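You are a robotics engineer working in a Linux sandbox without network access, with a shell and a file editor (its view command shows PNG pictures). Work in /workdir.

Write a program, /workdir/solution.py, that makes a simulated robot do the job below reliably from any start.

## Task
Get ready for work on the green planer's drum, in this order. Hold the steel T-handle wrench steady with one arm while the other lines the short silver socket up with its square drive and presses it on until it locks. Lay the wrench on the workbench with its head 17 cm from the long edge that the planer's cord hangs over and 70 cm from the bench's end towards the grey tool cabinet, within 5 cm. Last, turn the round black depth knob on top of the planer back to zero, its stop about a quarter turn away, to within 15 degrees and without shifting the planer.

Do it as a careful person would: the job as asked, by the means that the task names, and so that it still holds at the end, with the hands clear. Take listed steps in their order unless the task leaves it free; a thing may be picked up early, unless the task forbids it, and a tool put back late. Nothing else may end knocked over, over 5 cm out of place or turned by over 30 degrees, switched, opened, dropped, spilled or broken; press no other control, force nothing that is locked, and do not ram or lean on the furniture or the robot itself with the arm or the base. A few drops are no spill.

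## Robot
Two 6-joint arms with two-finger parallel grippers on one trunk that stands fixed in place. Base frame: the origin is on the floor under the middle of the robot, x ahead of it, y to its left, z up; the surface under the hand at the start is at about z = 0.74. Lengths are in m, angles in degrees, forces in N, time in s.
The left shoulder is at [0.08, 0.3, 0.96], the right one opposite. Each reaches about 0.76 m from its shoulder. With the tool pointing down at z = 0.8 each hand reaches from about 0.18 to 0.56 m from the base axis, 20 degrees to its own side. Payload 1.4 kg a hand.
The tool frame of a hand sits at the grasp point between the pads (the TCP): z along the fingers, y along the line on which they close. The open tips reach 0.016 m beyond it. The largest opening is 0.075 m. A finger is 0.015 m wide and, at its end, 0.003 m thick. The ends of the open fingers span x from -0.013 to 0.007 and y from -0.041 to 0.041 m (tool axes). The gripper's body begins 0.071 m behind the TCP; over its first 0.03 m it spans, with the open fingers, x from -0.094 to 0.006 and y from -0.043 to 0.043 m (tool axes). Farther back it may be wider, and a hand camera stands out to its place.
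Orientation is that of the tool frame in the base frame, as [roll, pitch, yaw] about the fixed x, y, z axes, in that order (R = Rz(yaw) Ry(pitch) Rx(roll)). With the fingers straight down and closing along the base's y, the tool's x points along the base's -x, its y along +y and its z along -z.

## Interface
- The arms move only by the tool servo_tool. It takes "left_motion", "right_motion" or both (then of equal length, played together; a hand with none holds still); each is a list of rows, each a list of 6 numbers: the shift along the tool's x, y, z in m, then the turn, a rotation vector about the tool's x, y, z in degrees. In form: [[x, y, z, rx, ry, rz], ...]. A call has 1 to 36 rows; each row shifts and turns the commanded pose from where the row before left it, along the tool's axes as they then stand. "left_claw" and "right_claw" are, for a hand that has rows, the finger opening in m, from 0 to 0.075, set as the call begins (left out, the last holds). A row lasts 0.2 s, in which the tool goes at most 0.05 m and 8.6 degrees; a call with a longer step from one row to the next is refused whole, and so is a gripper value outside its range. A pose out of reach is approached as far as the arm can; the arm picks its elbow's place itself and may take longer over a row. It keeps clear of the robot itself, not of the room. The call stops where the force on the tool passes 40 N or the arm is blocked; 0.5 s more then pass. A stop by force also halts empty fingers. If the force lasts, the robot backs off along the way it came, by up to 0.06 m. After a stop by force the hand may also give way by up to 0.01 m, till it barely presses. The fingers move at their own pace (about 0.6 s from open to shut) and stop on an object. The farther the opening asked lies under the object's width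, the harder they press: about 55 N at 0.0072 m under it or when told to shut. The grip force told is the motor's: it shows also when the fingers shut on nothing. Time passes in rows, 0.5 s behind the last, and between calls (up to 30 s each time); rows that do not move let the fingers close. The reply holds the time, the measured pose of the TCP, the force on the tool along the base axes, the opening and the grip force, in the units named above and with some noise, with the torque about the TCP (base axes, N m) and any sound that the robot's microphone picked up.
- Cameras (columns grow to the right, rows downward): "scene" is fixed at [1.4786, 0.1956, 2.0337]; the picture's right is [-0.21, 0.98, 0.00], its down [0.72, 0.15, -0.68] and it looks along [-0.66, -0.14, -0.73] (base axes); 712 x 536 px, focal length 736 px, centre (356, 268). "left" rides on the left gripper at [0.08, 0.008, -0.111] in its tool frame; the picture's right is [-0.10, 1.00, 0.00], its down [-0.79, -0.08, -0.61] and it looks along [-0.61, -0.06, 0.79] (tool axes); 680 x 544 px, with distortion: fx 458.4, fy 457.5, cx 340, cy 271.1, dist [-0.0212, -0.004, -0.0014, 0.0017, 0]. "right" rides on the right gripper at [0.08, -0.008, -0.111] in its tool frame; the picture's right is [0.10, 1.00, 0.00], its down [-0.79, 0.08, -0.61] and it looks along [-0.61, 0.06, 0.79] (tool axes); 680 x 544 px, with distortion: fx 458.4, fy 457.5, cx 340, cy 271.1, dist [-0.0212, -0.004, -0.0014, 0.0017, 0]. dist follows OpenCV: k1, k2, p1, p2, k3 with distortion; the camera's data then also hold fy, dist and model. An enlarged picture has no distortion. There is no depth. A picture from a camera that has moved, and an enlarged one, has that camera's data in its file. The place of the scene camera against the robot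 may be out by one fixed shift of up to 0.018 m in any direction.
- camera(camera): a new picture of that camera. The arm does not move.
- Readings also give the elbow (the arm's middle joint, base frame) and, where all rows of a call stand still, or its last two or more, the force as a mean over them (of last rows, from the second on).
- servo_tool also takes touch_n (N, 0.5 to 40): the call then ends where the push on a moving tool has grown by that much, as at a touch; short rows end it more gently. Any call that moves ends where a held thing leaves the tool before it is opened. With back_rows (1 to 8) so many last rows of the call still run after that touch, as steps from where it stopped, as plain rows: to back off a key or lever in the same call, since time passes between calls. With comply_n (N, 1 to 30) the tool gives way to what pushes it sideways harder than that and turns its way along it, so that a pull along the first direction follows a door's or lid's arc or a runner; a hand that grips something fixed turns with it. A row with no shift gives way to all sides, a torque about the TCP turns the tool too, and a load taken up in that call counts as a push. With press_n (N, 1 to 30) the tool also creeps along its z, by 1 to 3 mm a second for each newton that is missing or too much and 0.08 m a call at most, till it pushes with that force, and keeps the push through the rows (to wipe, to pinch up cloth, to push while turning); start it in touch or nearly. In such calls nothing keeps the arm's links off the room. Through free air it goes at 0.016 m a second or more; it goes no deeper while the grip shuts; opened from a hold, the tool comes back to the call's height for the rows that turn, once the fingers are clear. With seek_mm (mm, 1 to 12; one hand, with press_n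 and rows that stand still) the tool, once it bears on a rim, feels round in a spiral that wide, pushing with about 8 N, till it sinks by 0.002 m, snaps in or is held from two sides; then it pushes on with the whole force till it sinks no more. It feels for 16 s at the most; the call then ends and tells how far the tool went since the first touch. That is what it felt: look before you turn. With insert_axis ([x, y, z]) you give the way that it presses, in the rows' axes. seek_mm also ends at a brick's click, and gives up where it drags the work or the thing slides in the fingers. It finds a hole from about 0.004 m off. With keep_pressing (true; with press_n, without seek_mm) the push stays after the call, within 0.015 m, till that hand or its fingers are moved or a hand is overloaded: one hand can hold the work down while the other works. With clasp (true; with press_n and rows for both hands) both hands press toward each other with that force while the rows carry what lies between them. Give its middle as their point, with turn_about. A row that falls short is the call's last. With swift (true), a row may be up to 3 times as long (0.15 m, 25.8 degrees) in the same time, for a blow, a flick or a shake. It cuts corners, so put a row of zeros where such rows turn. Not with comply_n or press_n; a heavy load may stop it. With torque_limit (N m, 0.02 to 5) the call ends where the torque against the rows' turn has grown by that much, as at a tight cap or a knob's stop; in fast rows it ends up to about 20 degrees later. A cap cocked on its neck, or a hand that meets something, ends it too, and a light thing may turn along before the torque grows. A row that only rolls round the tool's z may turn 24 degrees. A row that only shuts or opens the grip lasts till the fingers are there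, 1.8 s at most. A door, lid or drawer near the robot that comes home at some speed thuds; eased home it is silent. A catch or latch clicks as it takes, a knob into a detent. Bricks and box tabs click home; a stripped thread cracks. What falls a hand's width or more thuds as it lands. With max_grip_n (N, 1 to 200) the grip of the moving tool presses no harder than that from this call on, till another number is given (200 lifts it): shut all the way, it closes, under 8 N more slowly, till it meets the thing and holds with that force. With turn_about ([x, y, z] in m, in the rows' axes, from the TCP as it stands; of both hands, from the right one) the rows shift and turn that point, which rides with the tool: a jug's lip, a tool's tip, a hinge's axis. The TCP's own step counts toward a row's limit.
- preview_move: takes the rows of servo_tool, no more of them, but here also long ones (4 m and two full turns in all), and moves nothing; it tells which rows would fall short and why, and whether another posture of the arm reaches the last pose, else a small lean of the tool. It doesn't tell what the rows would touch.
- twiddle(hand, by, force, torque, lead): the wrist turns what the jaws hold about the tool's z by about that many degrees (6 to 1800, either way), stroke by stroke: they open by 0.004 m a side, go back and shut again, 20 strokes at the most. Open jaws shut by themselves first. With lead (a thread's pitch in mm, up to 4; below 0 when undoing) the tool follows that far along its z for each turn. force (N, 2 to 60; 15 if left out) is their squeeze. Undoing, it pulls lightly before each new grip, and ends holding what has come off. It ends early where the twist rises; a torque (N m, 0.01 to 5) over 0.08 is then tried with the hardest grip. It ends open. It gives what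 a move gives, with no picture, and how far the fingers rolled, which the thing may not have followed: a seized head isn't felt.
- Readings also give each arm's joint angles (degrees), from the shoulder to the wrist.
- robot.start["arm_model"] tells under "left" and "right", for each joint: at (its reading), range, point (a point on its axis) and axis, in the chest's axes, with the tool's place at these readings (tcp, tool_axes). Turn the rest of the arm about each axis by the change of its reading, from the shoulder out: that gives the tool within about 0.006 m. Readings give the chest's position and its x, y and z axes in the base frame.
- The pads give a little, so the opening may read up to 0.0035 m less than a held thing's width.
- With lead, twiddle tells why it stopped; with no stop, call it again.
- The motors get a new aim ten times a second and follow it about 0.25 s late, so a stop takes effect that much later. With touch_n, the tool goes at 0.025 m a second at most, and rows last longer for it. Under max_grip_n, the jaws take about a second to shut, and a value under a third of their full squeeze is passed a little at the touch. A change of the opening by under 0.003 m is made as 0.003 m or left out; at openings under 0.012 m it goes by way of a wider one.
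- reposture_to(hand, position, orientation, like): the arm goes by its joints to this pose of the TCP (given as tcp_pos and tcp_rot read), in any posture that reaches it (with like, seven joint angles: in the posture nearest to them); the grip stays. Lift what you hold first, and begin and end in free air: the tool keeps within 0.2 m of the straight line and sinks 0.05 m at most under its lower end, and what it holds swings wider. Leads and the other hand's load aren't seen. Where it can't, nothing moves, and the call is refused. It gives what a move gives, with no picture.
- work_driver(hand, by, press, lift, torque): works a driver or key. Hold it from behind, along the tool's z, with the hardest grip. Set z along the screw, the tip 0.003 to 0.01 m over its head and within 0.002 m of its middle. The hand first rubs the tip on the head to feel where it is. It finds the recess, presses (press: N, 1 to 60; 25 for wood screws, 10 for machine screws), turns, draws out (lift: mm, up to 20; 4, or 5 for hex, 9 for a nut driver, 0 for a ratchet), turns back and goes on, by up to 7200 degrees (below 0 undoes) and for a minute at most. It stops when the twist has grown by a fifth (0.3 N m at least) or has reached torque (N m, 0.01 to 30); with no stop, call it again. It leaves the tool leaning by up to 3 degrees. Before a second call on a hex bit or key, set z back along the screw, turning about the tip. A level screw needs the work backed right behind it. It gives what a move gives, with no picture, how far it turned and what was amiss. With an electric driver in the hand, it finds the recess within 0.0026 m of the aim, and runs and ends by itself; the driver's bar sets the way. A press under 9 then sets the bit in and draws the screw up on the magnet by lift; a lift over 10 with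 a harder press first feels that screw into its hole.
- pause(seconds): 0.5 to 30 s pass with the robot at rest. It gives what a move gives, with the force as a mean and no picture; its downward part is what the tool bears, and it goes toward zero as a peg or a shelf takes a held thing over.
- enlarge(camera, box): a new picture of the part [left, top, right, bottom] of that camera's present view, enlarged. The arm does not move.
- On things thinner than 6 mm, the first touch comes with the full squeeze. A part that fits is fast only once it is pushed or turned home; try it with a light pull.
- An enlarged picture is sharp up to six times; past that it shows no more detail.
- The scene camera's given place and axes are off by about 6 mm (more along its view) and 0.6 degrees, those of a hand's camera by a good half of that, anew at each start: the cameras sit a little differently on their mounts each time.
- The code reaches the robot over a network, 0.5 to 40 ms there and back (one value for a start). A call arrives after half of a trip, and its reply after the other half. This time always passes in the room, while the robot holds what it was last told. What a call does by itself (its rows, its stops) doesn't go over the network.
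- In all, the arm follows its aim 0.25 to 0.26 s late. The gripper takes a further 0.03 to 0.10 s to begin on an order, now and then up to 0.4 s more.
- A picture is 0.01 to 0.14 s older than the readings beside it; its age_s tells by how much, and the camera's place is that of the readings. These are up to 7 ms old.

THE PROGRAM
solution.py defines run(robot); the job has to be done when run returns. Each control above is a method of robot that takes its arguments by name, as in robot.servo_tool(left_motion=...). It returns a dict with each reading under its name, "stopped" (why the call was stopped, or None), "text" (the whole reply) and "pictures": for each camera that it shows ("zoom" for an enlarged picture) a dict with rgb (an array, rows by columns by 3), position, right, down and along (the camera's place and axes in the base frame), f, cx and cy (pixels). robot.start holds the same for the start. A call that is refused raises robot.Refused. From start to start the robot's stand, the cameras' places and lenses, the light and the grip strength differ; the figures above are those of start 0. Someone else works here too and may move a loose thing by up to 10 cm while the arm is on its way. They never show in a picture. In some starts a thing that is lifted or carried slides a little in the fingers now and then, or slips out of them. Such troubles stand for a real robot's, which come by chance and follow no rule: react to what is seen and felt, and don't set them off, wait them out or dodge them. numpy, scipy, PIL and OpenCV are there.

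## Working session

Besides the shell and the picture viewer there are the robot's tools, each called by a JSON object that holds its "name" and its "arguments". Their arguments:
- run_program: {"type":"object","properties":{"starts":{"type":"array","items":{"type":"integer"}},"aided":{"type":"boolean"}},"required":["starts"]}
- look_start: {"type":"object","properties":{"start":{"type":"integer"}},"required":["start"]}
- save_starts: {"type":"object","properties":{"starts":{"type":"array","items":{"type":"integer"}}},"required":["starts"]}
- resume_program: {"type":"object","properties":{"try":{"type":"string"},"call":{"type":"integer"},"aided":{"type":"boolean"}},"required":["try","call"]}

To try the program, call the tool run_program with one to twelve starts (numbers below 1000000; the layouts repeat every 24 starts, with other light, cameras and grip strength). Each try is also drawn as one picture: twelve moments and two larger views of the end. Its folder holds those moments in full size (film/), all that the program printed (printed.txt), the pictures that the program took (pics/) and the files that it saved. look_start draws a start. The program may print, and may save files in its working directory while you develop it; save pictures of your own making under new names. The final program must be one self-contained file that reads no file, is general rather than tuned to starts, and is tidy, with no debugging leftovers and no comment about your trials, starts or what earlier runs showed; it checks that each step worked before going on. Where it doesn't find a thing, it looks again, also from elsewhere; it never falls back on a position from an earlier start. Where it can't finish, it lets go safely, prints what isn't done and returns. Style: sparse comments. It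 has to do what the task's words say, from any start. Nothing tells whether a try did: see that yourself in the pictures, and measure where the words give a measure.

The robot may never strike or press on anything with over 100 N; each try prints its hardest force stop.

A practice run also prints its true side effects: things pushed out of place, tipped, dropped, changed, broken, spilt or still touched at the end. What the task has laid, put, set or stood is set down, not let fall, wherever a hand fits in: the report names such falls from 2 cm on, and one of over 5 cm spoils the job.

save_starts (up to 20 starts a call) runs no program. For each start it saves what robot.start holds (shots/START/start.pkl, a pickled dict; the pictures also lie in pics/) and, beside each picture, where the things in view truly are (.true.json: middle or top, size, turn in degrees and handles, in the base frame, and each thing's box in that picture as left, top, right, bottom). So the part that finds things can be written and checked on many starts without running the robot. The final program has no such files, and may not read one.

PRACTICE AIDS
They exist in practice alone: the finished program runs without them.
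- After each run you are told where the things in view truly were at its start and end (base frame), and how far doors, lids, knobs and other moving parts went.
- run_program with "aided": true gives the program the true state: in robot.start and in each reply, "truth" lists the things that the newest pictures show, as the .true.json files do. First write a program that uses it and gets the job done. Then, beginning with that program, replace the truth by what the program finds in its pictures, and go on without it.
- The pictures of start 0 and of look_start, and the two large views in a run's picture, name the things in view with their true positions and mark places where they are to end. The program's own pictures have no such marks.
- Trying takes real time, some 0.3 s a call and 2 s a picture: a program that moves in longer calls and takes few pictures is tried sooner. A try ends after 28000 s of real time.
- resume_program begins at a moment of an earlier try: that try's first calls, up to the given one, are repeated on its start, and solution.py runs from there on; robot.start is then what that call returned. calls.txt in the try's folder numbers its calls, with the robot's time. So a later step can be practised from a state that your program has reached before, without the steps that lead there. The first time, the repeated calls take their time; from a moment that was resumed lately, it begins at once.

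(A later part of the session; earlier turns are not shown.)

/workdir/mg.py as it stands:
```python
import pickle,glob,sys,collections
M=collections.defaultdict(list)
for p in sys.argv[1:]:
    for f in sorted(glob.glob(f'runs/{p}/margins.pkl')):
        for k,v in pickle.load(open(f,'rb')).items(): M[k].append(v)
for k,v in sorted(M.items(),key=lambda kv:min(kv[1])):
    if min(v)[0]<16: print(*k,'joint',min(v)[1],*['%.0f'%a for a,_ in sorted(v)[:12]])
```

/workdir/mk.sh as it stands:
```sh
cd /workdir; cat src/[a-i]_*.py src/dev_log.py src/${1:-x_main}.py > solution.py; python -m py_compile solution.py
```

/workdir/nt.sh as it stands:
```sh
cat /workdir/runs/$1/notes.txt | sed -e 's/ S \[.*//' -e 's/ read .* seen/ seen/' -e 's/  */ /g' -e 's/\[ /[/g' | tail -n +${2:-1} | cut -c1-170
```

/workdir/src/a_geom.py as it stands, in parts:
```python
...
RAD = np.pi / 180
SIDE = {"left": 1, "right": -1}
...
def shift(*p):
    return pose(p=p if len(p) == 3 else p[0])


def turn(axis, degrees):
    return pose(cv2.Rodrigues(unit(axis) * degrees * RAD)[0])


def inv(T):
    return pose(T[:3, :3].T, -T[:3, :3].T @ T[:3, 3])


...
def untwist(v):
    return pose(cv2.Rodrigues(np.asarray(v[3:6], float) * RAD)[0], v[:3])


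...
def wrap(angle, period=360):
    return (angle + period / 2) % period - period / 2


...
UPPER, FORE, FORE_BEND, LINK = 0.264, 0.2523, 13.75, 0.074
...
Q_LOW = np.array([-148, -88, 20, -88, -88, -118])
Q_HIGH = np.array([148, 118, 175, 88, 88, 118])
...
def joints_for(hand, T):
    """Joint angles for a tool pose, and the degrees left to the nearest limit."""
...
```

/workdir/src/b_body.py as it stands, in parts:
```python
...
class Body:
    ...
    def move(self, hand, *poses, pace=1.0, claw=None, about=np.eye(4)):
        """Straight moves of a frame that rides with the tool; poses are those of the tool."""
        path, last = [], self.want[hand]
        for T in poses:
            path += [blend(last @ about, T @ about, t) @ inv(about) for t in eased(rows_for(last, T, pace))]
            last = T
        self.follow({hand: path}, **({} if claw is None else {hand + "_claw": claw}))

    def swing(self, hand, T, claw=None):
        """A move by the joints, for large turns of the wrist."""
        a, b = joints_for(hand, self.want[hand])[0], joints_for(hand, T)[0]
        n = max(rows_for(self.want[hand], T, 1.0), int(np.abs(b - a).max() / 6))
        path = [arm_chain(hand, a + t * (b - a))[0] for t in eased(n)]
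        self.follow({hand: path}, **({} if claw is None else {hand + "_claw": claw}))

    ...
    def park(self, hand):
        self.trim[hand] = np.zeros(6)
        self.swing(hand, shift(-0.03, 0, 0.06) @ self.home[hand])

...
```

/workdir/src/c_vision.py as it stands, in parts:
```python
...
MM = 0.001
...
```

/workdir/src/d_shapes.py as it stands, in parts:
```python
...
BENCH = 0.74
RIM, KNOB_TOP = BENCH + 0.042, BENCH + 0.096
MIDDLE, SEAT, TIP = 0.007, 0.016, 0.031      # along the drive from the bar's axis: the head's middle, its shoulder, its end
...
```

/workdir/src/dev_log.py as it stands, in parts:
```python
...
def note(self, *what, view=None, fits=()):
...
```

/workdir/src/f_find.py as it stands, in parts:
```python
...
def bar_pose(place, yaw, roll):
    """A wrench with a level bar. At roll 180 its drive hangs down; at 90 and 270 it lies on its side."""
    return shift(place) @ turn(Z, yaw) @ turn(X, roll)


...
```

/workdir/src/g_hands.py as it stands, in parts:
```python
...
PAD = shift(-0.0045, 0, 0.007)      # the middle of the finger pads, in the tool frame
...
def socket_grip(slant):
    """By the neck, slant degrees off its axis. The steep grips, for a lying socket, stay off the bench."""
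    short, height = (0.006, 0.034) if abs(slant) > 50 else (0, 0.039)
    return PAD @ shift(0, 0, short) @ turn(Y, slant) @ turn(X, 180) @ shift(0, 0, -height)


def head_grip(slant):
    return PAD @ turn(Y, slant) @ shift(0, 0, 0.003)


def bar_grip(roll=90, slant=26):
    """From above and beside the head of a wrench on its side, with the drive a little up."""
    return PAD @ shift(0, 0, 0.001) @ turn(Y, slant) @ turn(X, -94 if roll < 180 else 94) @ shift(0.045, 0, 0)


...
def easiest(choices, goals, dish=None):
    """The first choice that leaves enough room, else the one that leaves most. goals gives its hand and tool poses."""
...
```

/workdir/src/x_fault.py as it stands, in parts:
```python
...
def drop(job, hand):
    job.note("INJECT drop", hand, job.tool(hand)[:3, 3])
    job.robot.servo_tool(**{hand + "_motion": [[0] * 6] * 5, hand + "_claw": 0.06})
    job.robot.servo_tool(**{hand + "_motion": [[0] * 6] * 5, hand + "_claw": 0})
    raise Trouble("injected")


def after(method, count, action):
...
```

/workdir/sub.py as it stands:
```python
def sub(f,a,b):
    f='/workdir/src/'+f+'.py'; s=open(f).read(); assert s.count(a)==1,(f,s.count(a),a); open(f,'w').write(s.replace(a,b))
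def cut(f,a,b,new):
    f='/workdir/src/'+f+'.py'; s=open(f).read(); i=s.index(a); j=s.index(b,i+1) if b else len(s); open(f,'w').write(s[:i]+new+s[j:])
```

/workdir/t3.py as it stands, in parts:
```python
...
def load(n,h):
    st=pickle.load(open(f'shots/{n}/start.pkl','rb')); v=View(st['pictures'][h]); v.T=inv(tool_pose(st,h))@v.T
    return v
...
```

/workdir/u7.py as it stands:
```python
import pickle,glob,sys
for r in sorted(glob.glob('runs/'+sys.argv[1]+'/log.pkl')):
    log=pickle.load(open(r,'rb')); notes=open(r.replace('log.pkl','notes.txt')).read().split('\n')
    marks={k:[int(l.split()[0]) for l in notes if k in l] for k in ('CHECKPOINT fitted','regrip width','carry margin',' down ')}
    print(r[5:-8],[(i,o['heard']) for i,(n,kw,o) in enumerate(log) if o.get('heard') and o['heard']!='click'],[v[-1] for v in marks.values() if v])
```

{"name": "run_program", "arguments": {"starts": [808,555,2,6,45,46], "aided": true}}

```text
start 808: the program ran to its end; ended at 268 s after 128 calls; force stops 0; side effects: none; picture: runs/039_start808/film.png
truly, at the start (base frame, m): sliding t-handle middle [0.493, -0.107, 0.781], turned -45.0 degrees; workbench middle top [0.5, 0.08, 0.74], turned -90.0 degrees; planer depth knob middle [0.583, 0.272, 0.814], turned to 90.0 degrees (shut 0.0, open 240.0); ten millimetre socket middle [0.42, -0.25, 0.762], turned -90.0 degrees; try square middle [0.331, 0.434, 0.744], turned 48.0 degrees; planer front shoe middle [0.583, 0.278, 0.744], slid to 0.0007 (shut 0.0, open 0.002); t-handle bar middle [0.493, -0.104, 0.788], slid to -0.0 (shut 0.115, open -0.111); electric planer middle [0.575, 0.408, 0.813], turned -89.0 degrees; steel parts dish middle [0.5, -0.1, 0.761], turned -90.0 degrees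; wax tin lid middle [0.5, -0.6, 0.767], turned -90.0 degrees; wax tin middle [0.5, -0.6, 0.755], turned -90.0 degrees; clamp bolt middle [0.648, 0.099, 0.745], turned -64.0 degrees
truly, at the end (base frame, m): sliding t-handle middle [0.373, 0.029, 0.751], turned -3.0 degrees; workbench middle top [0.5, 0.08, 0.74], turned -90.0 degrees; planer depth knob middle [0.583, 0.272, 0.814], turned to 0.0 degrees (shut 0.0, open 240.0); try square middle [0.333, 0.435, 0.744], turned 48.0 degrees; electric planer middle [0.575, 0.408, 0.813], turned -89.0 degrees; planer front shoe middle [0.583, 0.278, 0.744], slid to 0.0 (shut 0.0, open 0.002); steel parts dish middle [0.5, -0.1, 0.761], turned -90.0 degrees; ten millimetre socket middle [0.375, 0.059, 0.751], turned -3.0 degrees; t-handle bar middle [0.371, 0.023, 0.751], slid to 0.0005 (shut 0.115, open -0.111); wax tin lid middle [0.5, -0.6, 0.767], turned -90.0 degrees; wax tin middle [0.5, -0.6, 0.755], turned -90.0 degrees; clamp bolt middle [0.648, 0.099, 0.745], turned -64.0 degrees
truly, parts that move: planer depth knob turns from 0 (shut) to 240 (open) degrees: 90 at the start, -0 to 90 on the way, 0 at the end; planer front shoe slides from 0 (shut) to 2 (open) mm: 0.7 at the start, 0 to 0.7 on the way, 0 at the end; t-handle bar slides from 115 (shut) to -111 (open) mm: -0 at the start, -0 to 0.5 on the way, 0.5 at the end

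start 555: the program ran to its end; ended at 269 s after 124 calls; force stops 0; side effects: none; picture: runs/039_start555/film.png
truly, at the start (base frame, m): sliding t-handle middle [0.543, -0.157, 0.781], turned -45.0 degrees; workbench middle top [0.55, 0.03, 0.74], turned -90.0 degrees; planer depth knob middle [0.633, 0.222, 0.814], turned to 90.0 degrees (shut 0.0, open 240.0); ten millimetre socket middle [0.47, -0.3, 0.762], turned -90.0 degrees; try square middle [0.381, 0.384, 0.744], turned 48.0 degrees; t-handle bar middle [0.543, -0.154, 0.788], slid to -0.0 (shut 0.115, open -0.111); steel parts dish middle [0.55, -0.15, 0.761], turned -90.0 degrees; electric planer middle [0.624, 0.358, 0.813], turned -89.0 degrees; planer front shoe middle [0.633, 0.228, 0.744], slid to 0.0007 (shut 0.0, open 0.002); wax tin lid middle [0.55, -0.65, 0.767], turned -90.0 degrees; wax tin middle [0.55, -0.65, 0.755], turned -90.0 degrees; clamp bolt middle [0.698, 0.049, 0.745], turned -64.0 degrees
truly, at the end (base frame, m): sliding t-handle middle [0.418, -0.024, 0.751], turned -6.0 degrees; workbench middle top [0.55, 0.03, 0.74], turned -90.0 degrees; planer depth knob middle [0.633, 0.222, 0.814], turned to 0.3 degrees (shut 0.0, open 240.0); try square middle [0.384, 0.386, 0.744], turned 48.0 degrees; steel parts dish middle [0.55, -0.15, 0.761], turned -90.0 degrees; electric planer middle [0.624, 0.358, 0.813], turned -89.0 degrees; t-handle bar middle [0.415, -0.031, 0.751], slid to -0.0 (shut 0.115, open -0.111); planer front shoe middle [0.633, 0.227, 0.744], slid to 0.0 (shut 0.0, open 0.002); ten millimetre socket middle [0.421, 0.006, 0.751], turned -6.0 degrees; wax tin lid middle [0.55, -0.65, 0.767], turned -90.0 degrees; wax tin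 middle [0.55, -0.65, 0.755], turned -90.0 degrees
truly, parts that move: planer depth knob turns from 0 (shut) to 240 (open) degrees: 90 at the start, -0 to 90 on the way, 0.3 at the end; t-handle bar slides from 115 (shut) to -111 (open) mm: -0 at the start, -0.1 to 0.4 on the way, -0 at the end; planer front shoe slides from 0 (shut) to 2 (open) mm: 0.7 at the start, 0 to 0.7 on the way, 0 at the end; planer drum turns from 0 (shut) to 360 (open) degrees: 1.9 at the start, 1.9 to 2 on the way, 2 at the end

start 2: the program ran to its end; ended at 273 s after 128 calls; force stops 0; side effects: none; picture: runs/039_start2/film.png
truly, at the start (base frame, m): sliding t-handle middle [0.493, -0.107, 0.781], turned -45.0 degrees; workbench middle top [0.5, 0.08, 0.74], turned -90.0 degrees; planer depth knob middle [0.583, 0.272, 0.814], turned to 90.0 degrees (shut 0.0, open 240.0); ten millimetre socket middle [0.42, -0.25, 0.762], turned -90.0 degrees; try square middle [0.331, 0.434, 0.744], turned 48.0 degrees; planer front shoe middle [0.583, 0.278, 0.744], slid to 0.0007 (shut 0.0, open 0.002); t-handle bar middle [0.493, -0.104, 0.788], slid to -0.0 (shut 0.115, open -0.111); electric planer middle [0.575, 0.408, 0.813], turned -89.0 degrees; steel parts dish middle [0.5, -0.1, 0.761], turned -90.0 degrees; wax tin lid middle [0.5, -0.6, 0.767], turned -90.0 degrees; wax tin middle [0.5, -0.6, 0.755], turned -90.0 degrees; clamp bolt middle [0.648, 0.099, 0.745], turned -64.0 degrees
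truly, at the end (base frame, m): sliding t-handle middle [0.37, 0.024, 0.751], turned -5.0 degrees; workbench middle top [0.5, 0.08, 0.74], turned -90.0 degrees; planer depth knob middle [0.583, 0.272, 0.814], turned to 0.0 degrees (shut 0.0, open 240.0); try square middle [0.333, 0.435, 0.744], turned 48.0 degrees; electric planer middle [0.575, 0.408, 0.813], turned -89.0 degrees; planer front shoe middle [0.583, 0.278, 0.744], slid to 0.0 (shut 0.0, open 0.002); steel parts dish middle [0.5, -0.1, 0.761], turned -90.0 degrees; ten millimetre socket middle [0.373, 0.054, 0.751], turned -5.0 degrees; t-handle bar middle [0.368, 0.017, 0.751], slid to 0.0001 (shut 0.115, open -0.111); wax tin lid middle [0.5, -0.6, 0.767], turned -90.0 degrees; wax tin middle [0.5, -0.6, 0.755], turned -90.0 degrees; clamp bolt middle [0.648, 0.099, 0.745], turned -64.0 degrees
truly, parts that move: planer depth knob turns from 0 (shut) to 240 (open) degrees: 90 at the start, -0 to 90 on the way, 0 at the end; planer front shoe slides from 0 (shut) to 2 (open) mm: 0.7 at the start, 0 to 0.7 on the way, 0 at the end; t-handle bar slides from 115 (shut) to -111 (open) mm: -0 at the start, -0 to 0.2 on the way, 0.1 at the end

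start 6: the program ran to its end; ended at 266 s after 125 calls; force stops 0; side effects: none; picture: runs/039_start6/film.png
truly, at the start (base frame, m): sliding t-handle middle [0.543, -0.157, 0.781], turned -45.0 degrees; workbench middle top [0.55, 0.03, 0.74], turned -90.0 degrees; planer depth knob middle [0.633, 0.222, 0.814], turned to 90.0 degrees (shut 0.0, open 240.0); ten millimetre socket middle [0.47, -0.3, 0.762], turned -90.0 degrees; try square middle [0.381, 0.384, 0.744], turned 48.0 degrees; t-handle bar middle [0.543, -0.154, 0.788], slid to -0.0 (shut 0.115, open -0.111); steel parts dish middle [0.55, -0.15, 0.761], turned -90.0 degrees; electric planer middle [0.624, 0.358, 0.813], turned -89.0 degrees; planer front shoe middle [0.633, 0.228, 0.744], slid to 0.0007 (shut 0.0, open 0.002); wax tin lid middle [0.55, -0.65, 0.767], turned -90.0 degrees; wax tin middle [0.55, -0.65, 0.755], turned -90.0 degrees; clamp bolt middle [0.698, 0.049, 0.745], turned -64.0 degrees
truly, at the end (base frame, m): sliding t-handle middle [0.416, -0.033, 0.751], turned -6.0 degrees; workbench middle top [0.55, 0.03, 0.74], turned -90.0 degrees; planer depth knob middle [0.634, 0.221, 0.814], turned to 0.0 degrees (shut 0.0, open 240.0); try square middle [0.383, 0.386, 0.744], turned 48.0 degrees; steel parts dish middle [0.55, -0.15, 0.761], turned -90.0 degrees; electric planer middle [0.624, 0.358, 0.813], turned -89.0 degrees; t-handle bar middle [0.414, -0.04, 0.751], slid to 0.0 (shut 0.115, open -0.111); planer front shoe middle [0.633, 0.227, 0.744], slid to 0.0 (shut 0.0, open 0.002); ten millimetre socket middle [0.42, -0.003, 0.751], turned -6.0 degrees; wax tin lid middle [0.55, -0.65, 0.767], turned -90.0 degrees; wax tin middle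 [0.55, -0.65, 0.755], turned -90.0 degrees
truly, parts that move: planer depth knob turns from 0 (shut) to 240 (open) degrees: 90 at the start, -0 to 90 on the way, 0 at the end; t-handle bar slides from 115 (shut) to -111 (open) mm: -0 at the start, -0.4 to 0.2 on the way, 0 at the end; planer front shoe slides from 0 (shut) to 2 (open) mm: 0.7 at the start, 0 to 0.8 on the way, 0 at the end; planer drum turns from 0 (shut) to 360 (open) degrees: 1.9 at the start, 1.9 to 2 on the way, 2 at the end

start 45: the program ran to its end; ended at 262 s after 122 calls; force stops 0; side effects: none; picture: runs/039_start45/film.png
truly, at the start (base frame, m): sliding t-handle middle [0.493, -0.107, 0.781], turned -45.0 degrees; workbench middle top [0.5, 0.08, 0.74], turned -90.0 degrees; planer depth knob middle [0.583, 0.272, 0.814], turned to 90.0 degrees (shut 0.0, open 240.0); ten millimetre socket middle [0.42, -0.25, 0.762], turned -90.0 degrees; try square middle [0.331, 0.434, 0.744], turned 48.0 degrees; planer front shoe middle [0.583, 0.278, 0.744], slid to 0.0007 (shut 0.0, open 0.002); electric planer middle [0.575, 0.408, 0.813], turned -89.0 degrees; t-handle bar middle [0.493, -0.104, 0.788], slid to -0.0 (shut 0.115, open -0.111); steel parts dish middle [0.5, -0.1, 0.761], turned -90.0 degrees; wax tin lid middle [0.5, -0.6, 0.767], turned -90.0 degrees; wax tin middle [0.5, -0.6, 0.755], turned -90.0 degrees; clamp bolt middle [0.648, 0.099, 0.745], turned -64.0 degrees
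truly, at the end (base frame, m): sliding t-handle middle [0.366, 0.027, 0.751], turned -9.0 degrees; workbench middle top [0.5, 0.08, 0.74], turned -90.0 degrees; planer depth knob middle [0.583, 0.272, 0.814], turned to 0.0 degrees (shut 0.0, open 240.0); try square middle [0.333, 0.435, 0.744], turned 48.0 degrees; planer drum middle [0.582, 0.34, 0.765], turned to 3.4 degrees (shut 0.0, open 360.0); electric planer middle [0.575, 0.408, 0.813], turned -89.0 degrees; planer front shoe middle [0.583, 0.278, 0.744], slid to 0.0 (shut 0.0, open 0.002); steel parts dish middle [0.5, -0.1, 0.761], turned -90.0 degrees; ten millimetre socket middle [0.37, 0.056, 0.751], turned -9.0 degrees; t-handle bar middle [0.363, 0.02, 0.751], slid to 0.0003 (shut 0.115, open -0.111); wax tin lid middle [0.5, -0.6, 0.767], turned -90.0 degrees; wax tin middle [0.5, -0.6, 0.755], turned -90.0 degrees; clamp bolt middle [0.648, 0.099, 0.745], turned -64.0 degrees
truly, parts that move: planer depth knob turns from 0 (shut) to 240 (open) degrees: 90 at the start, -0 to 90 on the way, 0 at the end; planer front shoe slides from 0 (shut) to 2 (open) mm: 0.7 at the start, 0 to 0.7 on the way, 0 at the end; t-handle bar slides from 115 (shut) to -111 (open) mm: -0 at the start, -0.3 to 0.4 on the way, 0.3 at the end; planer drum turns from 0 (shut) to 360 (open) degrees: 2.9 at the start, 2.9 to 3.4 on the way, 3.4 at the end

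start 46: the program ran to its end; ended at 269 s after 126 calls; force stops 0; side effects: none; picture: runs/039_start46/film.png
truly, at the start (base frame, m): sliding t-handle middle [0.493, -0.107, 0.781], turned -45.0 degrees; workbench middle top [0.5, 0.08, 0.74], turned -90.0 degrees; planer depth knob middle [0.583, 0.272, 0.814], turned to 90.0 degrees (shut 0.0, open 240.0); ten millimetre socket middle [0.42, -0.25, 0.762], turned -90.0 degrees; try square middle [0.331, 0.434, 0.744], turned 48.0 degrees; planer front shoe middle [0.583, 0.278, 0.744], slid to 0.0007 (shut 0.0, open 0.002); t-handle bar middle [0.493, -0.104, 0.788], slid to -0.0 (shut 0.115, open -0.111); electric planer middle [0.575, 0.408, 0.813], turned -89.0 degrees; steel parts dish middle [0.5, -0.1, 0.761], turned -90.0 degrees; wax tin lid middle [0.5, -0.6, 0.767], turned -90.0 degrees; wax tin middle [0.5, -0.6, 0.755], turned -90.0 degrees; clamp bolt middle [0.648, 0.099, 0.745], turned -64.0 degrees
truly, at the end (base frame, m): sliding t-handle middle [0.367, 0.018, 0.751], turned -4.0 degrees; workbench middle top [0.5, 0.08, 0.74], turned -90.0 degrees; planer depth knob middle [0.583, 0.272, 0.814], turned to 0.0 degrees (shut 0.0, open 240.0); try square middle [0.333, 0.435, 0.744], turned 48.0 degrees; electric planer middle [0.575, 0.408, 0.813], turned -89.0 degrees; planer front shoe middle [0.583, 0.278, 0.744], slid to 0.0 (shut 0.0, open 0.002); steel parts dish middle [0.5, -0.1, 0.761], turned -90.0 degrees; ten millimetre socket middle [0.369, 0.048, 0.751], turned -3.0 degrees; t-handle bar middle [0.365, 0.011, 0.751], slid to -0.0004 (shut 0.115, open -0.111); wax tin lid middle [0.5, -0.6, 0.767], turned -90.0 degrees; wax tin middle [0.5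, -0.6, 0.755], turned -90.0 degrees; clamp bolt middle [0.648, 0.099, 0.745], turned -64.0 degrees
truly, parts that move: planer depth knob turns from 0 (shut) to 240 (open) degrees: 90 at the start, -0 to 90 on the way, 0 at the end; planer front shoe slides from 0 (shut) to 2 (open) mm: 0.7 at the start, 0 to 0.7 on the way, 0 at the end; t-handle bar slides from 115 (shut) to -111 (open) mm: -0 at the start, -0.4 to -0 on the way, -0.4 at the end; planer trigger slides from 0 (shut) to 7 (open) mm: -0 at the start, -0 to -0 on the way, -0 at the end
```

```bash
cd /workdir; python mg.py '039_*'; for r in runs/039_*; do sh nt.sh ${r#runs/} | sed -n '/CHECKPOINT fitted/,/CHECKPOINT laid/p' | grep -e spot -e "^.* laid \[" | cut -c11-70 | tr '\n' '|'; echo; done; python u7.py '039_*'
```

```text
lay_wrench.hand_over right joint 4 8 8 8 8 8 8
hand_over.park right joint 4 9 9 9 9 9 9
assemble.get_wrench left joint 4 9 10 10 11 11 11
join.catch left joint 6 9 10 13 14 14 23
assemble.align left joint 4 9 10 10 11 11 11
zero_knob.turn_knob left joint 3 11 15 17 17 18 18
turn_knob.park left joint 3 16 16 17 17 18 18
spot left 0.52 [1.5 -4. 2.9 1.9 -0.2 0.1]|spot left 0.55 [0.6 1.6 0.4 0.2 0.1 -0.2]|laid [-1.266 -1.098 10.8 ] snap|
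spot left 0.45 [-1.3 1.9 -4.5 3.1 1.5 -2.6]|spot left 0.49 [1.4 0.9 0.9 0.2 0.3 -0.4]|laid [-3.378 6.414 10.8 ] snap|
spot left 0.43 [2.4 -4.1 2.4 1.3 -1.2 0.5]|spot left 0.50 [-2. 1.6 1. 0.7 0.2 -0.4]|laid [-4.76 -2.76 10.8 ] snap|
spot left 0.50 [0.6 -0.6 -1.4 1.7 0.7 -0.6]|spot left 0.53 [-0.1 -0. 1. 0.8 0.3 -0.8]|laid [-4.124 4.344 10.8 ] snap|
spot left 0.46 [7.6 -5.3 -0.7 0.7 0.6 -0.5]|spot left 0.52 [0.3 1.7 0.9 -0.1 0.1 -0.3]|laid [-4.167 -0.494 10.8 ] snap|
spot left 0.44 [13. -9.7 7. -0.6 -0.3 -0.2]|spot left 0.48 [-3. 1.1 -0.1 1.8 -0.9 2.9]|laid [-5.263 -3.147 10.8 ] snap|
039_start2 [(55, 'snap')] [58, 73, 82]
039_start45 [(56, 'snap')] [59, 73, 81]
039_start46 [(57, 'snap')] [60, 75, 84]
039_start555 [(56, 'snap')] [59, 73, 82]
039_start6 [(57, 'snap')] [60, 75, 84]
039_start808 [(59, 'snap')] [62, 76, 87]
```

```bash
cd /workdir; grep -h "knob grip" runs/03[04789]_*/notes.txt | awk '{print $5,$6,($7>30?"long":"short")}' | sort | uniq -c; for r in runs/03[0489]_*; do sh nt.sh ${r#runs/} | sed -n '/knob grip/,$p' | grep -m1 spot | awk '{printf "%s %s %s | ", $6,$7,$8}'; done; echo; cat > w5.py <<'EOF'
exec(open('dev.py').read()); exec(open('src/f_find.py').read()); exec(open('src/g_hands.py').read())
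def reach(h,T):
    q,sp=joints_for(h,T); b=(q[2]-FORE_BEND)*RAD
    return sp,(0.5156-np.sqrt(UPPER**2+FORE**2+2*UPPER*FORE*np.cos(b)))/MM if sp>-5 else sp
for knob in ((0.633,0.222),(0.631,0.272),(0.583,0.272)):
    place=np.r_[knob,KNOB_TOP]
    def tool_for(a,s,h=0): return shift(place+h*Z)@turn(Z,a)@turn(Y,180-s)@inv(PAD)
    for s in (25,32,40,50):
        print(knob,s,*['a%d: j%.0f r%.0f'%(a,*np.min([reach('left',tool_for(b,s,h)) for b in (a,a-48) for h in (-0.006,0.082)],0)) for a in (25,15,35)],sep=' | ')
EOF
OMP_NUM_THREADS=1 python w5.py
```

```text
      5 15 32 long
      4 15 32 short
     13 25 25 long
     13 25 25 short
      4 25 32 long
      5 25 32 short
[12.2 18.6 6. | [-1.2 4.1 7.1 | [-1.7 7.3 5. | [-1.9 7.8 5.5 | [-1.8 -0.2 2. | [1. 7. 4.8 | [-0.1 1.6 5. | [-1. -10.1 -12. | [-4.4 -4.1 -3. | [8.2 3.7 4. | [3.1 -0.2 -3.5 | [4.8 7.8 4.8 | [6.4 13.6 6.2 | [0. 4. 4.8 | [-5.1 0.4 -0.8 | [4.1 1.7 4.3 | [-7.9 -5.3 -3.3 | [-0.2 -0.6 1.6 | [-5.4 -3.1 -3.3 | [0.9 -10.1 -12.3 | 
(0.633, 0.222) | 25 | a25: j-30 r-30 | a15: j-25 r-25 | a35: j-37 r-37
(0.633, 0.222) | 32 | a25: j4 r1 | a15: j15 r8 | a35: j-15 r-15
(0.633, 0.222) | 40 | a25: j34 r31 | a15: j39 r39 | a35: j23 r16
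(0.633, 0.222) | 50 | a25: j53 r67 | a15: j58 r78 | a35: j44 r47
(0.631, 0.272) | 25 | a25: j-20 r-20 | a15: j-22 r-22 | a35: j-27 r-27
(0.631, 0.272) | 32 | a25: j19 r12 | a15: j17 r10 | a35: j6 r2
(0.631, 0.272) | 40 | a25: j41 r43 | a15: j40 r40 | a35: j33 r30
(0.631, 0.272) | 50 | a25: j59 r81 | a15: j58 r77 | a35: j52 r64
(0.583, 0.272) | 25 | a25: j29 r29 | a15: j29 r28 | a35: j25 r22
(0.583, 0.272) | 32 | a25: j43 r56 | a15: j42 r54 | a35: j37 r46
(0.583, 0.272) | 40 | a25: j57 r86 | a15: j56 r84 | a35: j51 r73
(0.583, 0.272) | 50 | a25: j62 r124 | a15: j61 r121 | a35: j54 r107
```

```bash
cd /workdir; python - <<'EOF'
from sub import sub, cut
sub('g_hands','''    return min(joints_for(hand, T)[1], min(gaps) / MM)
''','''    q, spare = joints_for(hand, T)
    return min(spare, (q[2] - Q_LOW[2]) / 2, min(gaps) / MM)
''')
sub('g_hands','''(U, dish) for T in poses for U in (T, shift(0, 0, 0.07) @ T)))'''.replace('(U, dish)','(hand, U, dish)'),'''(hand, U, dish) for T in poses for U in (T, shift(0, 0, rise) @ T)))''')
sub('g_hands','def easiest(choices, goals, dish=None):','def easiest(choices, goals, dish=None, rise=0.07):')
cut('i_job','        first, slant = easiest(','        for stroke in range','''        first, slant = easiest([(a, s) for s in (25, 32, 38, 45) for a in (25, 15, 35)],
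                               lambda a, s: ("left", tool_for(a, s), tool_for(a - arc, s)), rise=0.022)
        self.note("knob grip", first, slant, arc)
        self.swing("left", tool_for(first, slant, 0.035) @ shift(0, 0, -0.04), claw=0.064)
''')
sub('i_job','''        self.move("left", shift(0, 0, 0.06) @ self.want["left"])
        self.park("left")
''','''        self.move("left", shift(0, 0, 0.02) @ self.want["left"] @ shift(0, 0, -0.05))
        self.park("left")
''')
EOF
cat > w5.py <<'EOF'
exec(open('dev.py').read()); exec(open('src/f_find.py').read()); exec(open('src/g_hands.py').read())
import collections
def reach(h,T):
    q,sp=joints_for(h,T); b=(q[2]-FORE_BEND)*RAD
    return sp,(0.5156-np.sqrt(UPPER**2+FORE**2+2*UPPER*FORE*np.cos(b)))/MM if sp>-5 else sp
rng=np.random.default_rng(0)
def trial(name,base,choices,goals,rise=0.07,n=60):
    C=collections.Counter(); worst=[]
    for _ in range(n):
        p=np.array(base)+np.r_[rng.normal(0,.008,2),0]
        c=easiest(choices,lambda *c:goals(p,*c),rise=rise); C[c]+=1
        h,*P=goals(p+rng.normal(0,.008,3),*c)
        worst.append(min(joints_for(h,U)[1] for T in P for U in (T,shift(0,0,rise)@T)))
    print(name,base[:2],dict(C),'worst %.0f'%min(worst))
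for dx,dy in ((0,0),(0,.05),(-.05,.05)):
    trial('knob',(0.633+dx,0.222+dy,KNOB_TOP),[(a,s) for s in (25,32,38,45) for a in (25,15,35)],lambda p,a,s:('left',*[shift(p)@turn(Z,b)@turn(Y,180-s)@inv(PAD) for b in (a,a-48)]),0.022)
    trial('sockR',(0.47+dx,-0.3+dy,BENCH),[(a,s) for s in (20,35,5) for a in (0,25,-25,50)],lambda p,a,s:('right',shift(p)@turn(Z,a+180)@inv(socket_grip(s))))
    trial('sockL',(0.41+dx,0.05,BENCH),[(a,s) for s in (40,30) for a in (-55,-35,-75,-10)],lambda p,a,s:('left',shift(p)@turn(Z,a+180)@inv(socket_grip(s))))
    trial('head',(0.543+dx,-0.154+dy,RIM+.006),[(s,r) for s in (25,35,45) for r in (180,172)],lambda p,s,r:('right',bar_pose(p,135,r)@inv(head_grip(s))))
    W=bar_pose((0.42+dx,-0.02+dy,BENCH+.02),176,84); print('lay',[reach('left',shift(0,0,h)@W@inv(bar_grip())) for h in (0,.045)])
EOF
OMP_NUM_THREADS=1 python w5.py
```

```text
knob (0.633, 0.222) {(15, 32): 22, (25, 32): 17, (25, 38): 20, (15, 38): 1} worst 15
sockR (0.47, -0.3) {(0, 20): 60} worst 53
sockL (0.41, 0.05) {(-55, 40): 60} worst 44
head (0.543, -0.154) {(25, 180): 58, (25, 172): 2} worst 19
lay [(np.float64(54.46280765991992), np.float64(70.0462889781736)), (np.float64(50.00515690883471), np.float64(63.41153767398394))]
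knob (0.633, 0.272) {(25, 32): 45, (25, 38): 15} worst 21
sockR (0.47, -0.25) {(0, 20): 60} worst 50
sockL (0.41, 0.05) {(-55, 40): 60} worst 43
head (0.543, -0.104) {(25, 172): 50, (25, 180): 10} worst 18
lay [(np.float64(65.01663726838134), np.float64(103.34993334728514)), (np.float64(57.514083806976956), np.float64(96.25037610258325))]
knob (0.583, 0.272) {(25, 25): 60} worst 33
sockR (0.42, -0.25) {(0, 20): 60} worst 45
sockL (0.36, 0.05) {(-55, 40): 60} worst 30
head (0.49300000000000005, -0.104) {(25, 180): 60} worst 23
lay [(np.float64(69.84300499642659), np.float64(140.4213322945964)), (np.float64(61.80437989474405), np.float64(132.57347058920277))]
```

```bash
cd /workdir; cat > w6.py <<'EOF'
exec(open('dev.py').read()); exec(open('src/f_find.py').read()); exec(open('src/g_hands.py').read())
Ws=pickle.load(open('/tmp/Ws.pkl','rb'))
held=[pickle.load(open(f,'rb'))['held']['left'] for f in sorted(glob.glob('runs/03[09]*/state_fitted.pkl'))]
rolls=[pickle.load(open(f,'rb'))['roll'] for f in sorted(glob.glob('runs/03*/state_fitted.pkl'))]; print(np.sort(rolls).round())
def left_for(W,H,roll,v): return W@shift(0,0,TIP)@untwist(np.r_[np.multiply(v[:3],MM),v[3:6]])@turn(Z,90+roll)@inv(H)
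for roll in (-95,-85,-70,-55,-25,-10,5,15):
    best=[];first=[];pk=[];J=[]
    for i,W in enumerate(Ws):
        H=held[i%len(held)]; m=[]
        for c in [(1,-1),(-1,-1),(1,1),(-1,1)]:
            side=np.r_[c,0]; tilt=9*np.cross(Z,side)
            m.append(min(joints_for('left',left_for(W,H,roll,np.r_[p,t]))[1] for p,t in ((4.5*side+5*Z,tilt),(-2*Z,tilt+5*Z),(-2*Z,tilt-5*Z),(-5*Z,-.3*tilt),(-15*Z,3*X),(-15*Z,-3*X),(-15*Z,3*Y),(-15*Z,-3*Y),(15*Z,0*Z))))
        best.append(max(m)); first.append(m[0])
        r=[joints_for('left',left_for(W,H,roll,(*p,0,0,0))) for p in [(-4,-34,38),(-18,-48,34),(10,-22,34),(10,-46,34),(-18,-22,34),(0,-28,40),(0,0,13),(0,-20,75)]]
        q,sp=min(r,key=lambda r:r[1]); pk.append(sp); J.append(np.minimum(q-Q_LOW,Q_HIGH-q).argmin()+1)
    print(roll,'catch best corner min %.0f, first min %.0f; peek min %.0f joint %d'%(min(best),min(first),min(pk),J[np.argmin(pk)]))
EOF
OMP_NUM_THREADS=1 python w6.py
```

```text
[-63. -44. -39. -38. -37. -36. -32. -30. -30. -27. -26. -26. -25. -25. -24. -24. -24. -24. -24. -23. -23. -23. -22. -21. -21. -14.  -4.]
-95 catch best corner min -13, first min -32; peek min -19 joint 4
-85 catch best corner min 1, first min -22; peek min -3 joint 4
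-70 catch best corner min 17, first min -3; peek min 15 joint 5
-55 catch best corner min 19, first min 2; peek min 17 joint 5
-25 catch best corner min 22, first min 3; peek min 24 joint 5
-10 catch best corner min 17, first min 8; peek min 9 joint 4
5 catch best corner min -12, first min -14; peek min -21 joint 4
15 catch best corner min -46, first min -47; peek min -52 joint 4
```

```bash
cd /workdir; python - <<'EOF'
from sub import sub, cut
sub('h_fit','wrap(expected - 90 - off + 40, 90) - 40','wrap(expected - 90 - off + 43, 90) - 43')
sub('g_hands','''        azimuths = sorted(range(-180, 180, 15), key=lambda a: abs(wrap(a - (120 if abs(slant) > 80 else -60 * SIDE[hand]))))
''','''        handiest = 120 if abs(slant) > 80 else {"left": -75, "right": 60}[hand]
        azimuths = sorted(range(-180, 180, 15), key=lambda a: abs(wrap(a - handiest)))
''')
sub('x_fault','def run(robot):','''def away(job, hand, x, y, yaw=0):
    p = job.want[hand][:3, 3]
    job.move(hand, shift(x, y, p[2]) @ turn(Z, yaw) @ shift(-p) @ job.want[hand])
    job.move(hand, shift(0, 0, -0.07) @ job.want[hand])
    drop(job, hand)


def moved(job, T, x, y):
    job.note("INJECT moved", x, y)
    return shift(x, y, 0) @ T


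def run(robot):''')
EOF
cat > faults.txt <<'EOF'
["after('take_head', 1, lambda j, o: away(j, 'right', 0.37, 0.0))",
 "after('take_head', 1, lambda j, o: away(j, 'right', 0.40, -0.3, 40))",
 "after('find_socket', 1, lambda j, o: moved(j, o, -0.06, 0.075)); after('find_wrench', 1, lambda j, o: moved(j, o, -0.07, 0.06)); after('find_dial', 1, lambda j, o: moved(j, o, -0.05, -0.07))",
 "after('find_socket', 2, lambda j, o: moved(j, o, 0.03, 0.09)); after('find_wrench', 1, lambda j, o: moved(j, o, 0.03, -0.04)); after('find_dial', 1, lambda j, o: moved(j, o, -0.03, 0.03))"]
EOF
sh mk.sh x_fault; rm -f fault_count.txt
```

```text
Traceback (most recent call last):
  File "<stdin>", line 7, in <module>
  File "/workdir/sub.py", line 2, in sub
    f='/workdir/src/'+f+'.py'; s=open(f).read(); assert s.count(a)==1,(f,s.count(a),a); open(f,'w').write(s.replace(a,b))
                                                        ^^^^^^^^^^^^^
AssertionError: ('/workdir/src/x_fault.py', 2, 'def run(robot):')
```

{"name": "run_program", "arguments": {"starts": [0,1,3,4], "aided": true}}

```text
start 0: the program crashed; ended at 82 s after 40 calls; force stops 0; side effects: t handle is still touched; socket is still touched; picture: runs/040_start0/film.png
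truly, at the start (base frame, m): sliding t-handle middle [0.543, -0.157, 0.781], turned -45.0 degrees; workbench middle top [0.55, 0.03, 0.74], turned -90.0 degrees; planer depth knob middle [0.633, 0.222, 0.814], turned to 90.0 degrees (shut 0.0, open 240.0); ten millimetre socket middle [0.47, -0.3, 0.762], turned -90.0 degrees; try square middle [0.381, 0.384, 0.744], turned 48.0 degrees; t-handle bar middle [0.543, -0.154, 0.788], slid to -0.0 (shut 0.115, open -0.111); steel parts dish middle [0.55, -0.15, 0.761], turned -90.0 degrees; electric planer middle [0.624, 0.358, 0.813], turned -89.0 degrees; planer front shoe middle [0.633, 0.228, 0.744], slid to 0.0007 (shut 0.0, open 0.002); wax tin lid middle [0.55, -0.65, 0.767], turned -90.0 degrees; wax tin middle [0.55, -0.65, 0.755], turned -90.0 degrees; clamp bolt middle [0.698, 0.049, 0.745], turned -64.0 degrees
truly, at the end (base frame, m): sliding t-handle middle [0.545, -0.157, 0.851], turned -45.0 degrees; workbench middle top [0.55, 0.03, 0.74], turned -90.0 degrees; planer depth knob middle [0.633, 0.222, 0.814], turned to 90.0 degrees (shut 0.0, open 240.0); t-handle bar middle [0.544, -0.155, 0.858], slid to -0.0004 (shut 0.115, open -0.111); steel parts dish middle [0.55, -0.15, 0.761], turned -90.0 degrees; try square middle [0.382, 0.385, 0.744], turned 48.0 degrees; clamp bolt middle [0.698, 0.049, 0.745], turned -64.0 degrees; electric planer middle [0.624, 0.358, 0.813], turned -89.0 degrees; planer front shoe middle [0.633, 0.228, 0.744], slid to 0.0007 (shut 0.0, open 0.002); long nail middle [0.897, -0.15, 0.743], turned -90.0 degrees; long nail middle [0.897, -0.23, 0.743], turned -90.0 degrees
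truly, parts that move: planer depth knob turns from 0 (shut) to 240 (open) degrees: 90 at the start, 90 to 90 on the way, 90 at the end; t-handle bar slides from 115 (shut) to -111 (open) mm: -0 at the start, -0.4 to -0 on the way, -0.4 at the end; planer front shoe slides from 0 (shut) to 2 (open) mm: 0.7 at the start, 0.7 to 0.7 on the way, 0.7 at the end
FAULT after('take_head', 1, lambda j, o: away(j, 'right', 0.37, 0.0))
Traceback (most recent call last):
  File "solution.py", line 1634, in run
    main_run(robot)
    ~~~~~~~~^^^^^^^
  File "solution.py", line 1593, in run
    final_run(robot)
    ~~~~~~~~~^^^^^^^
  File "solution.py", line 1452, in run
    step()
    ~~~~^^
  File "solution.py", line 1317, in assemble
    self.get_wrench()
    ~~~~~~~~~~~~~~~^^
  File "solution.py", line 1304, in get_wrench
    return self.take_head(W)
           ~~~~~~~~~~~~~~^^^
  File "solution.py", line 1616, in wrapped
    return action(self, out)
  File "<string>", line 1, in <lambda>
NameError: name 'away' is not defined

start 1: the program crashed; ended at 84 s after 41 calls; force stops 0; side effects: t handle is still touched; socket is still touched; picture: runs/040_start1/film.png
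truly, at the start (base frame, m): sliding t-handle middle [0.543, -0.107, 0.781], turned -45.0 degrees; workbench middle top [0.55, 0.08, 0.74], turned -90.0 degrees; planer depth knob middle [0.631, 0.272, 0.814], turned to 90.0 degrees (shut 0.0, open 240.0); ten millimetre socket middle [0.47, -0.25, 0.762], turned -90.0 degrees; try square middle [0.381, 0.434, 0.744], turned 48.0 degrees; t-handle bar middle [0.543, -0.104, 0.788], slid to -0.0 (shut 0.115, open -0.111); planer front shoe middle [0.631, 0.278, 0.744], slid to 0.0007 (shut 0.0, open 0.002); electric planer middle [0.625, 0.409, 0.813], turned -90.0 degrees; steel parts dish middle [0.55, -0.1, 0.761], turned -90.0 degrees; wax tin lid middle [0.55, -0.6, 0.767], turned -90.0 degrees; wax tin middle [0.55, -0.6, 0.755], turned -90.0 degrees; clamp bolt middle [0.698, 0.099, 0.745], turned -64.0 degrees
truly, at the end (base frame, m): sliding t-handle middle [0.543, -0.107, 0.849], turned -45.0 degrees; workbench middle top [0.55, 0.08, 0.74], turned -90.0 degrees; planer depth knob middle [0.631, 0.272, 0.814], turned to 90.0 degrees (shut 0.0, open 240.0); t-handle bar middle [0.541, -0.106, 0.855], slid to -0.0 (shut 0.115, open -0.111); ten millimetre socket middle [0.39, 0.299, 0.944], turned 40.0 degrees; steel parts dish middle [0.55, -0.1, 0.761], turned -90.0 degrees; try square middle [0.382, 0.434, 0.744], turned 48.0 degrees; clamp bolt middle [0.698, 0.099, 0.745], turned -64.0 degrees; electric planer middle [0.625, 0.409, 0.813], turned -90.0 degrees; planer front shoe middle [0.631, 0.278, 0.744], slid to 0.0007 (shut 0.0, open 0.002); long nail middle [0.897, -0.1, 0.743], turned -90.0 degrees; long nail middle [0.897, -0.18, 0.743], turned -90.0 degrees
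truly, parts that move: planer depth knob turns from 0 (shut) to 240 (open) degrees: 90 at the start, 90 to 90 on the way, 90 at the end; t-handle bar slides from 115 (shut) to -111 (open) mm: -0 at the start, -0 to -0 on the way, -0 at the end; planer front shoe slides from 0 (shut) to 2 (open) mm: 0.7 at the start, 0.7 to 0.7 on the way, 0.7 at the end
FAULT after('take_head', 1, lambda j, o: away(j, 'right', 0.40, -0.3, 40))
Traceback (most recent call last):
  File "solution.py", line 1634, in run
    main_run(robot)
    ~~~~~~~~^^^^^^^
  File "solution.py", line 1593, in run
    final_run(robot)
    ~~~~~~~~~^^^^^^^
  File "solution.py", line 1452, in run
    step()
    ~~~~^^
  File "solution.py", line 1317, in assemble
    self.get_wrench()
    ~~~~~~~~~~~~~~~^^
  File "solution.py", line 1304, in get_wrench
    return self.take_head(W)
           ~~~~~~~~~~~~~~^^^
  File "solution.py", line 1616, in wrapped
    return action(self, out)
  File "<string>", line 1, in <lambda>
NameError: name 'away' is not defined

start 3: the program crashed; ended at 46 s after 25 calls; force stops 0; side effects: none; picture: runs/040_start3/film.png
truly, at the start (base frame, m): sliding t-handle middle [0.543, -0.157, 0.781], turned -45.0 degrees; workbench middle top [0.55, 0.03, 0.74], turned -90.0 degrees; planer depth knob middle [0.633, 0.222, 0.814], turned to 90.0 degrees (shut 0.0, open 240.0); ten millimetre socket middle [0.47, -0.3, 0.762], turned -90.0 degrees; try square middle [0.381, 0.384, 0.744], turned 48.0 degrees; t-handle bar middle [0.543, -0.154, 0.788], slid to -0.0 (shut 0.115, open -0.111); steel parts dish middle [0.55, -0.15, 0.761], turned -90.0 degrees; electric planer middle [0.624, 0.358, 0.813], turned -89.0 degrees; planer front shoe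 middle [0.633, 0.228, 0.744], slid to 0.0007 (shut 0.0, open 0.002); wax tin lid middle [0.55, -0.65, 0.767], turned -90.0 degrees; wax tin middle [0.55, -0.65, 0.755], turned -90.0 degrees; clamp bolt middle [0.698, 0.049, 0.745], turned -64.0 degrees
truly, at the end (base frame, m): sliding t-handle middle [0.543, -0.157, 0.781], turned -45.0 degrees; workbench middle top [0.55, 0.03, 0.74], turned -90.0 degrees; planer depth knob middle [0.633, 0.222, 0.814], turned to 90.0 degrees (shut 0.0, open 240.0); try square middle [0.381, 0.384, 0.744], turned 48.0 degrees; t-handle bar middle [0.543, -0.154, 0.788], slid to -0.0 (shut 0.115, open -0.111); steel parts dish middle [0.55, -0.15, 0.761], turned -90.0 degrees; electric planer middle [0.624, 0.358, 0.813], turned -89.0 degrees; planer front shoe middle [0.633, 0.228, 0.744], slid to 0.0007 (shut 0.0, open 0.002); ten millimetre socket middle [0.422, 0.044, 0.762], turned -46.0 degrees; wooden lath middle [0.655, 0.644, 0.743], turned 46.0 degrees; wax tin lid middle [0.55, -0.65, 0.767], turned -90.0 degrees; wax tin middle [0.55, -0.65, 0.755], turned -90.0 degrees
truly, parts that move: planer depth knob turns from 0 (shut) to 240 (open) degrees: 90 at the start, 90 to 90 on the way, 90 at the end; t-handle bar slides from 115 (shut) to -111 (open) mm: -0 at the start, -0 to -0 on the way, -0 at the end; planer front shoe slides from 0 (shut) to 2 (open) mm: 0.7 at the start, 0.7 to 0.7 on the way, 0.7 at the end
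FAULT after('find_socket', 2, lambda j, o: moved(j, o, 0.03, 0.09)); after('find_wrench', 1, lambda j, o: moved(j, o, 0.03, -0.04)); after('find_dial', 1, lambda j, o: moved(j, o, -0.03, 0.03))
Traceback (most recent call last):
  File "solution.py", line 1634, in run
    main_run(robot)
    ~~~~~~~~^^^^^^^
  File "solution.py", line 1593, in run
    final_run(robot)
    ~~~~~~~~~^^^^^^^
  File "solution.py", line 1452, in run
    step()
    ~~~~^^
  File "solution.py", line 1312, in assemble
    self.get_socket()
    ~~~~~~~~~~~~~~~^^
  File "solution.py", line 1293, in get_socket
    S = self.find_socket()
  File "solution.py", line 1616, in wrapped
    return action(self, out)
  File "<string>", line 1, in <lambda>
NameError: name 'moved' is not defined

start 4: the program crashed; ended at 1 s after 2 calls; force stops 0; side effects: none; picture: runs/040_start4/film.png
truly, at the start (base frame, m): sliding t-handle middle [0.543, -0.107, 0.781], turned -45.0 degrees; workbench middle top [0.55, 0.08, 0.74], turned -90.0 degrees; planer depth knob middle [0.631, 0.272, 0.814], turned to 90.0 degrees (shut 0.0, open 240.0); ten millimetre socket middle [0.47, -0.25, 0.762], turned -90.0 degrees; try square middle [0.381, 0.434, 0.744], turned 48.0 degrees; t-handle bar middle [0.543, -0.104, 0.788], slid to -0.0 (shut 0.115, open -0.111); planer front shoe middle [0.631, 0.278, 0.744], slid to 0.0007 (shut 0.0, open 0.002); electric planer middle [0.625, 0.409, 0.813], turned -90.0 degrees; steel parts dish middle [0.55, -0.1, 0.761], turned -90.0 degrees; wax tin lid middle [0.55, -0.6, 0.767], turned -90.0 degrees; wax tin middle [0.55, -0.6, 0.755], turned -90.0 degrees; clamp bolt middle [0.698, 0.099, 0.745], turned -64.0 degrees
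truly, at the end (base frame, m): sliding t-handle middle [0.543, -0.107, 0.781], turned -45.0 degrees; workbench middle top [0.55, 0.08, 0.74], turned -90.0 degrees; planer depth knob middle [0.631, 0.272, 0.814], turned to 90.0 degrees (shut 0.0, open 240.0); ten millimetre socket middle [0.47, -0.25, 0.762], turned -90.0 degrees; try square middle [0.381, 0.434, 0.744], turned 48.0 degrees; t-handle bar middle [0.543, -0.104, 0.788], slid to -0.0 (shut 0.115, open -0.111); planer front shoe middle [0.631, 0.278, 0.744], slid to 0.0007 (shut 0.0, open 0.002); electric planer middle [0.625, 0.409, 0.813], turned -90.0 degrees; steel parts dish middle [0.55, -0.1, 0.761], turned -90.0 degrees; wax tin lid middle [0.55, -0.6, 0.767], turned -90.0 degrees; wax tin middle [0.55, -0.6, 0.755], turned -90.0 degrees; clamp bolt middle [0.698, 0.099, 0.745], turned -64.0 degrees
truly, parts that move: planer depth knob turns from 0 (shut) to 240 (open) degrees: 90 at the start, 90 to 90 on the way, 90 at the end; t-handle bar slides from 115 (shut) to -111 (open) mm: -0 at the start, -0 to -0 on the way, -0 at the end; planer front shoe slides from 0 (shut) to 2 (open) mm: 0.7 at the start, 0.7 to 0.7 on the way, 0.7 at the end
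FAULT after('find_socket', 1, lambda j, o: moved(j, o, -0.06, 0.075)); after('find_wrench', 1, lambda j, o: moved(j, o, -0.07, 0.06)); after('find_dial', 1, lambda j, o: moved(j, o, -0.05, -0.07))
Traceback (most recent call last):
  File "solution.py", line 1634, in run
    main_run(robot)
    ~~~~~~~~^^^^^^^
  File "solution.py", line 1593, in run
    final_run(robot)
    ~~~~~~~~~^^^^^^^
  File "solution.py", line 1452, in run
    step()
    ~~~~^^
  File "solution.py", line 1312, in assemble
    self.get_socket()
    ~~~~~~~~~~~~~~~^^
  File "solution.py", line 1283, in get_socket
    S = self.find_socket()
  File "solution.py", line 1616, in wrapped
    return action(self, out)
  File "<string>", line 1, in <lambda>
NameError: name 'moved' is not defined
```

```bash
cd /workdir; python - <<'EOF'
from sub import sub, cut
sub('x_fault','def tipped(','''def away(job, hand, x, y, yaw=0):
    p = job.want[hand][:3, 3]
    job.move(hand, shift(x, y, p[2]) @ turn(Z, yaw) @ shift(-p) @ job.want[hand])
    job.move(hand, shift(0, 0, -0.07) @ job.want[hand])
    drop(job, hand)


def moved(job, T, x, y):
    job.note("INJECT moved", x, y)
    return shift(x, y, 0) @ T


def tipped(''')
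EOF
sh mk.sh x_fault && grep -c -e "^def away" -e "^def moved" -e "handiest" -e "off + 43" solution.py; rm -f fault_count.txt
```

```text
6
```

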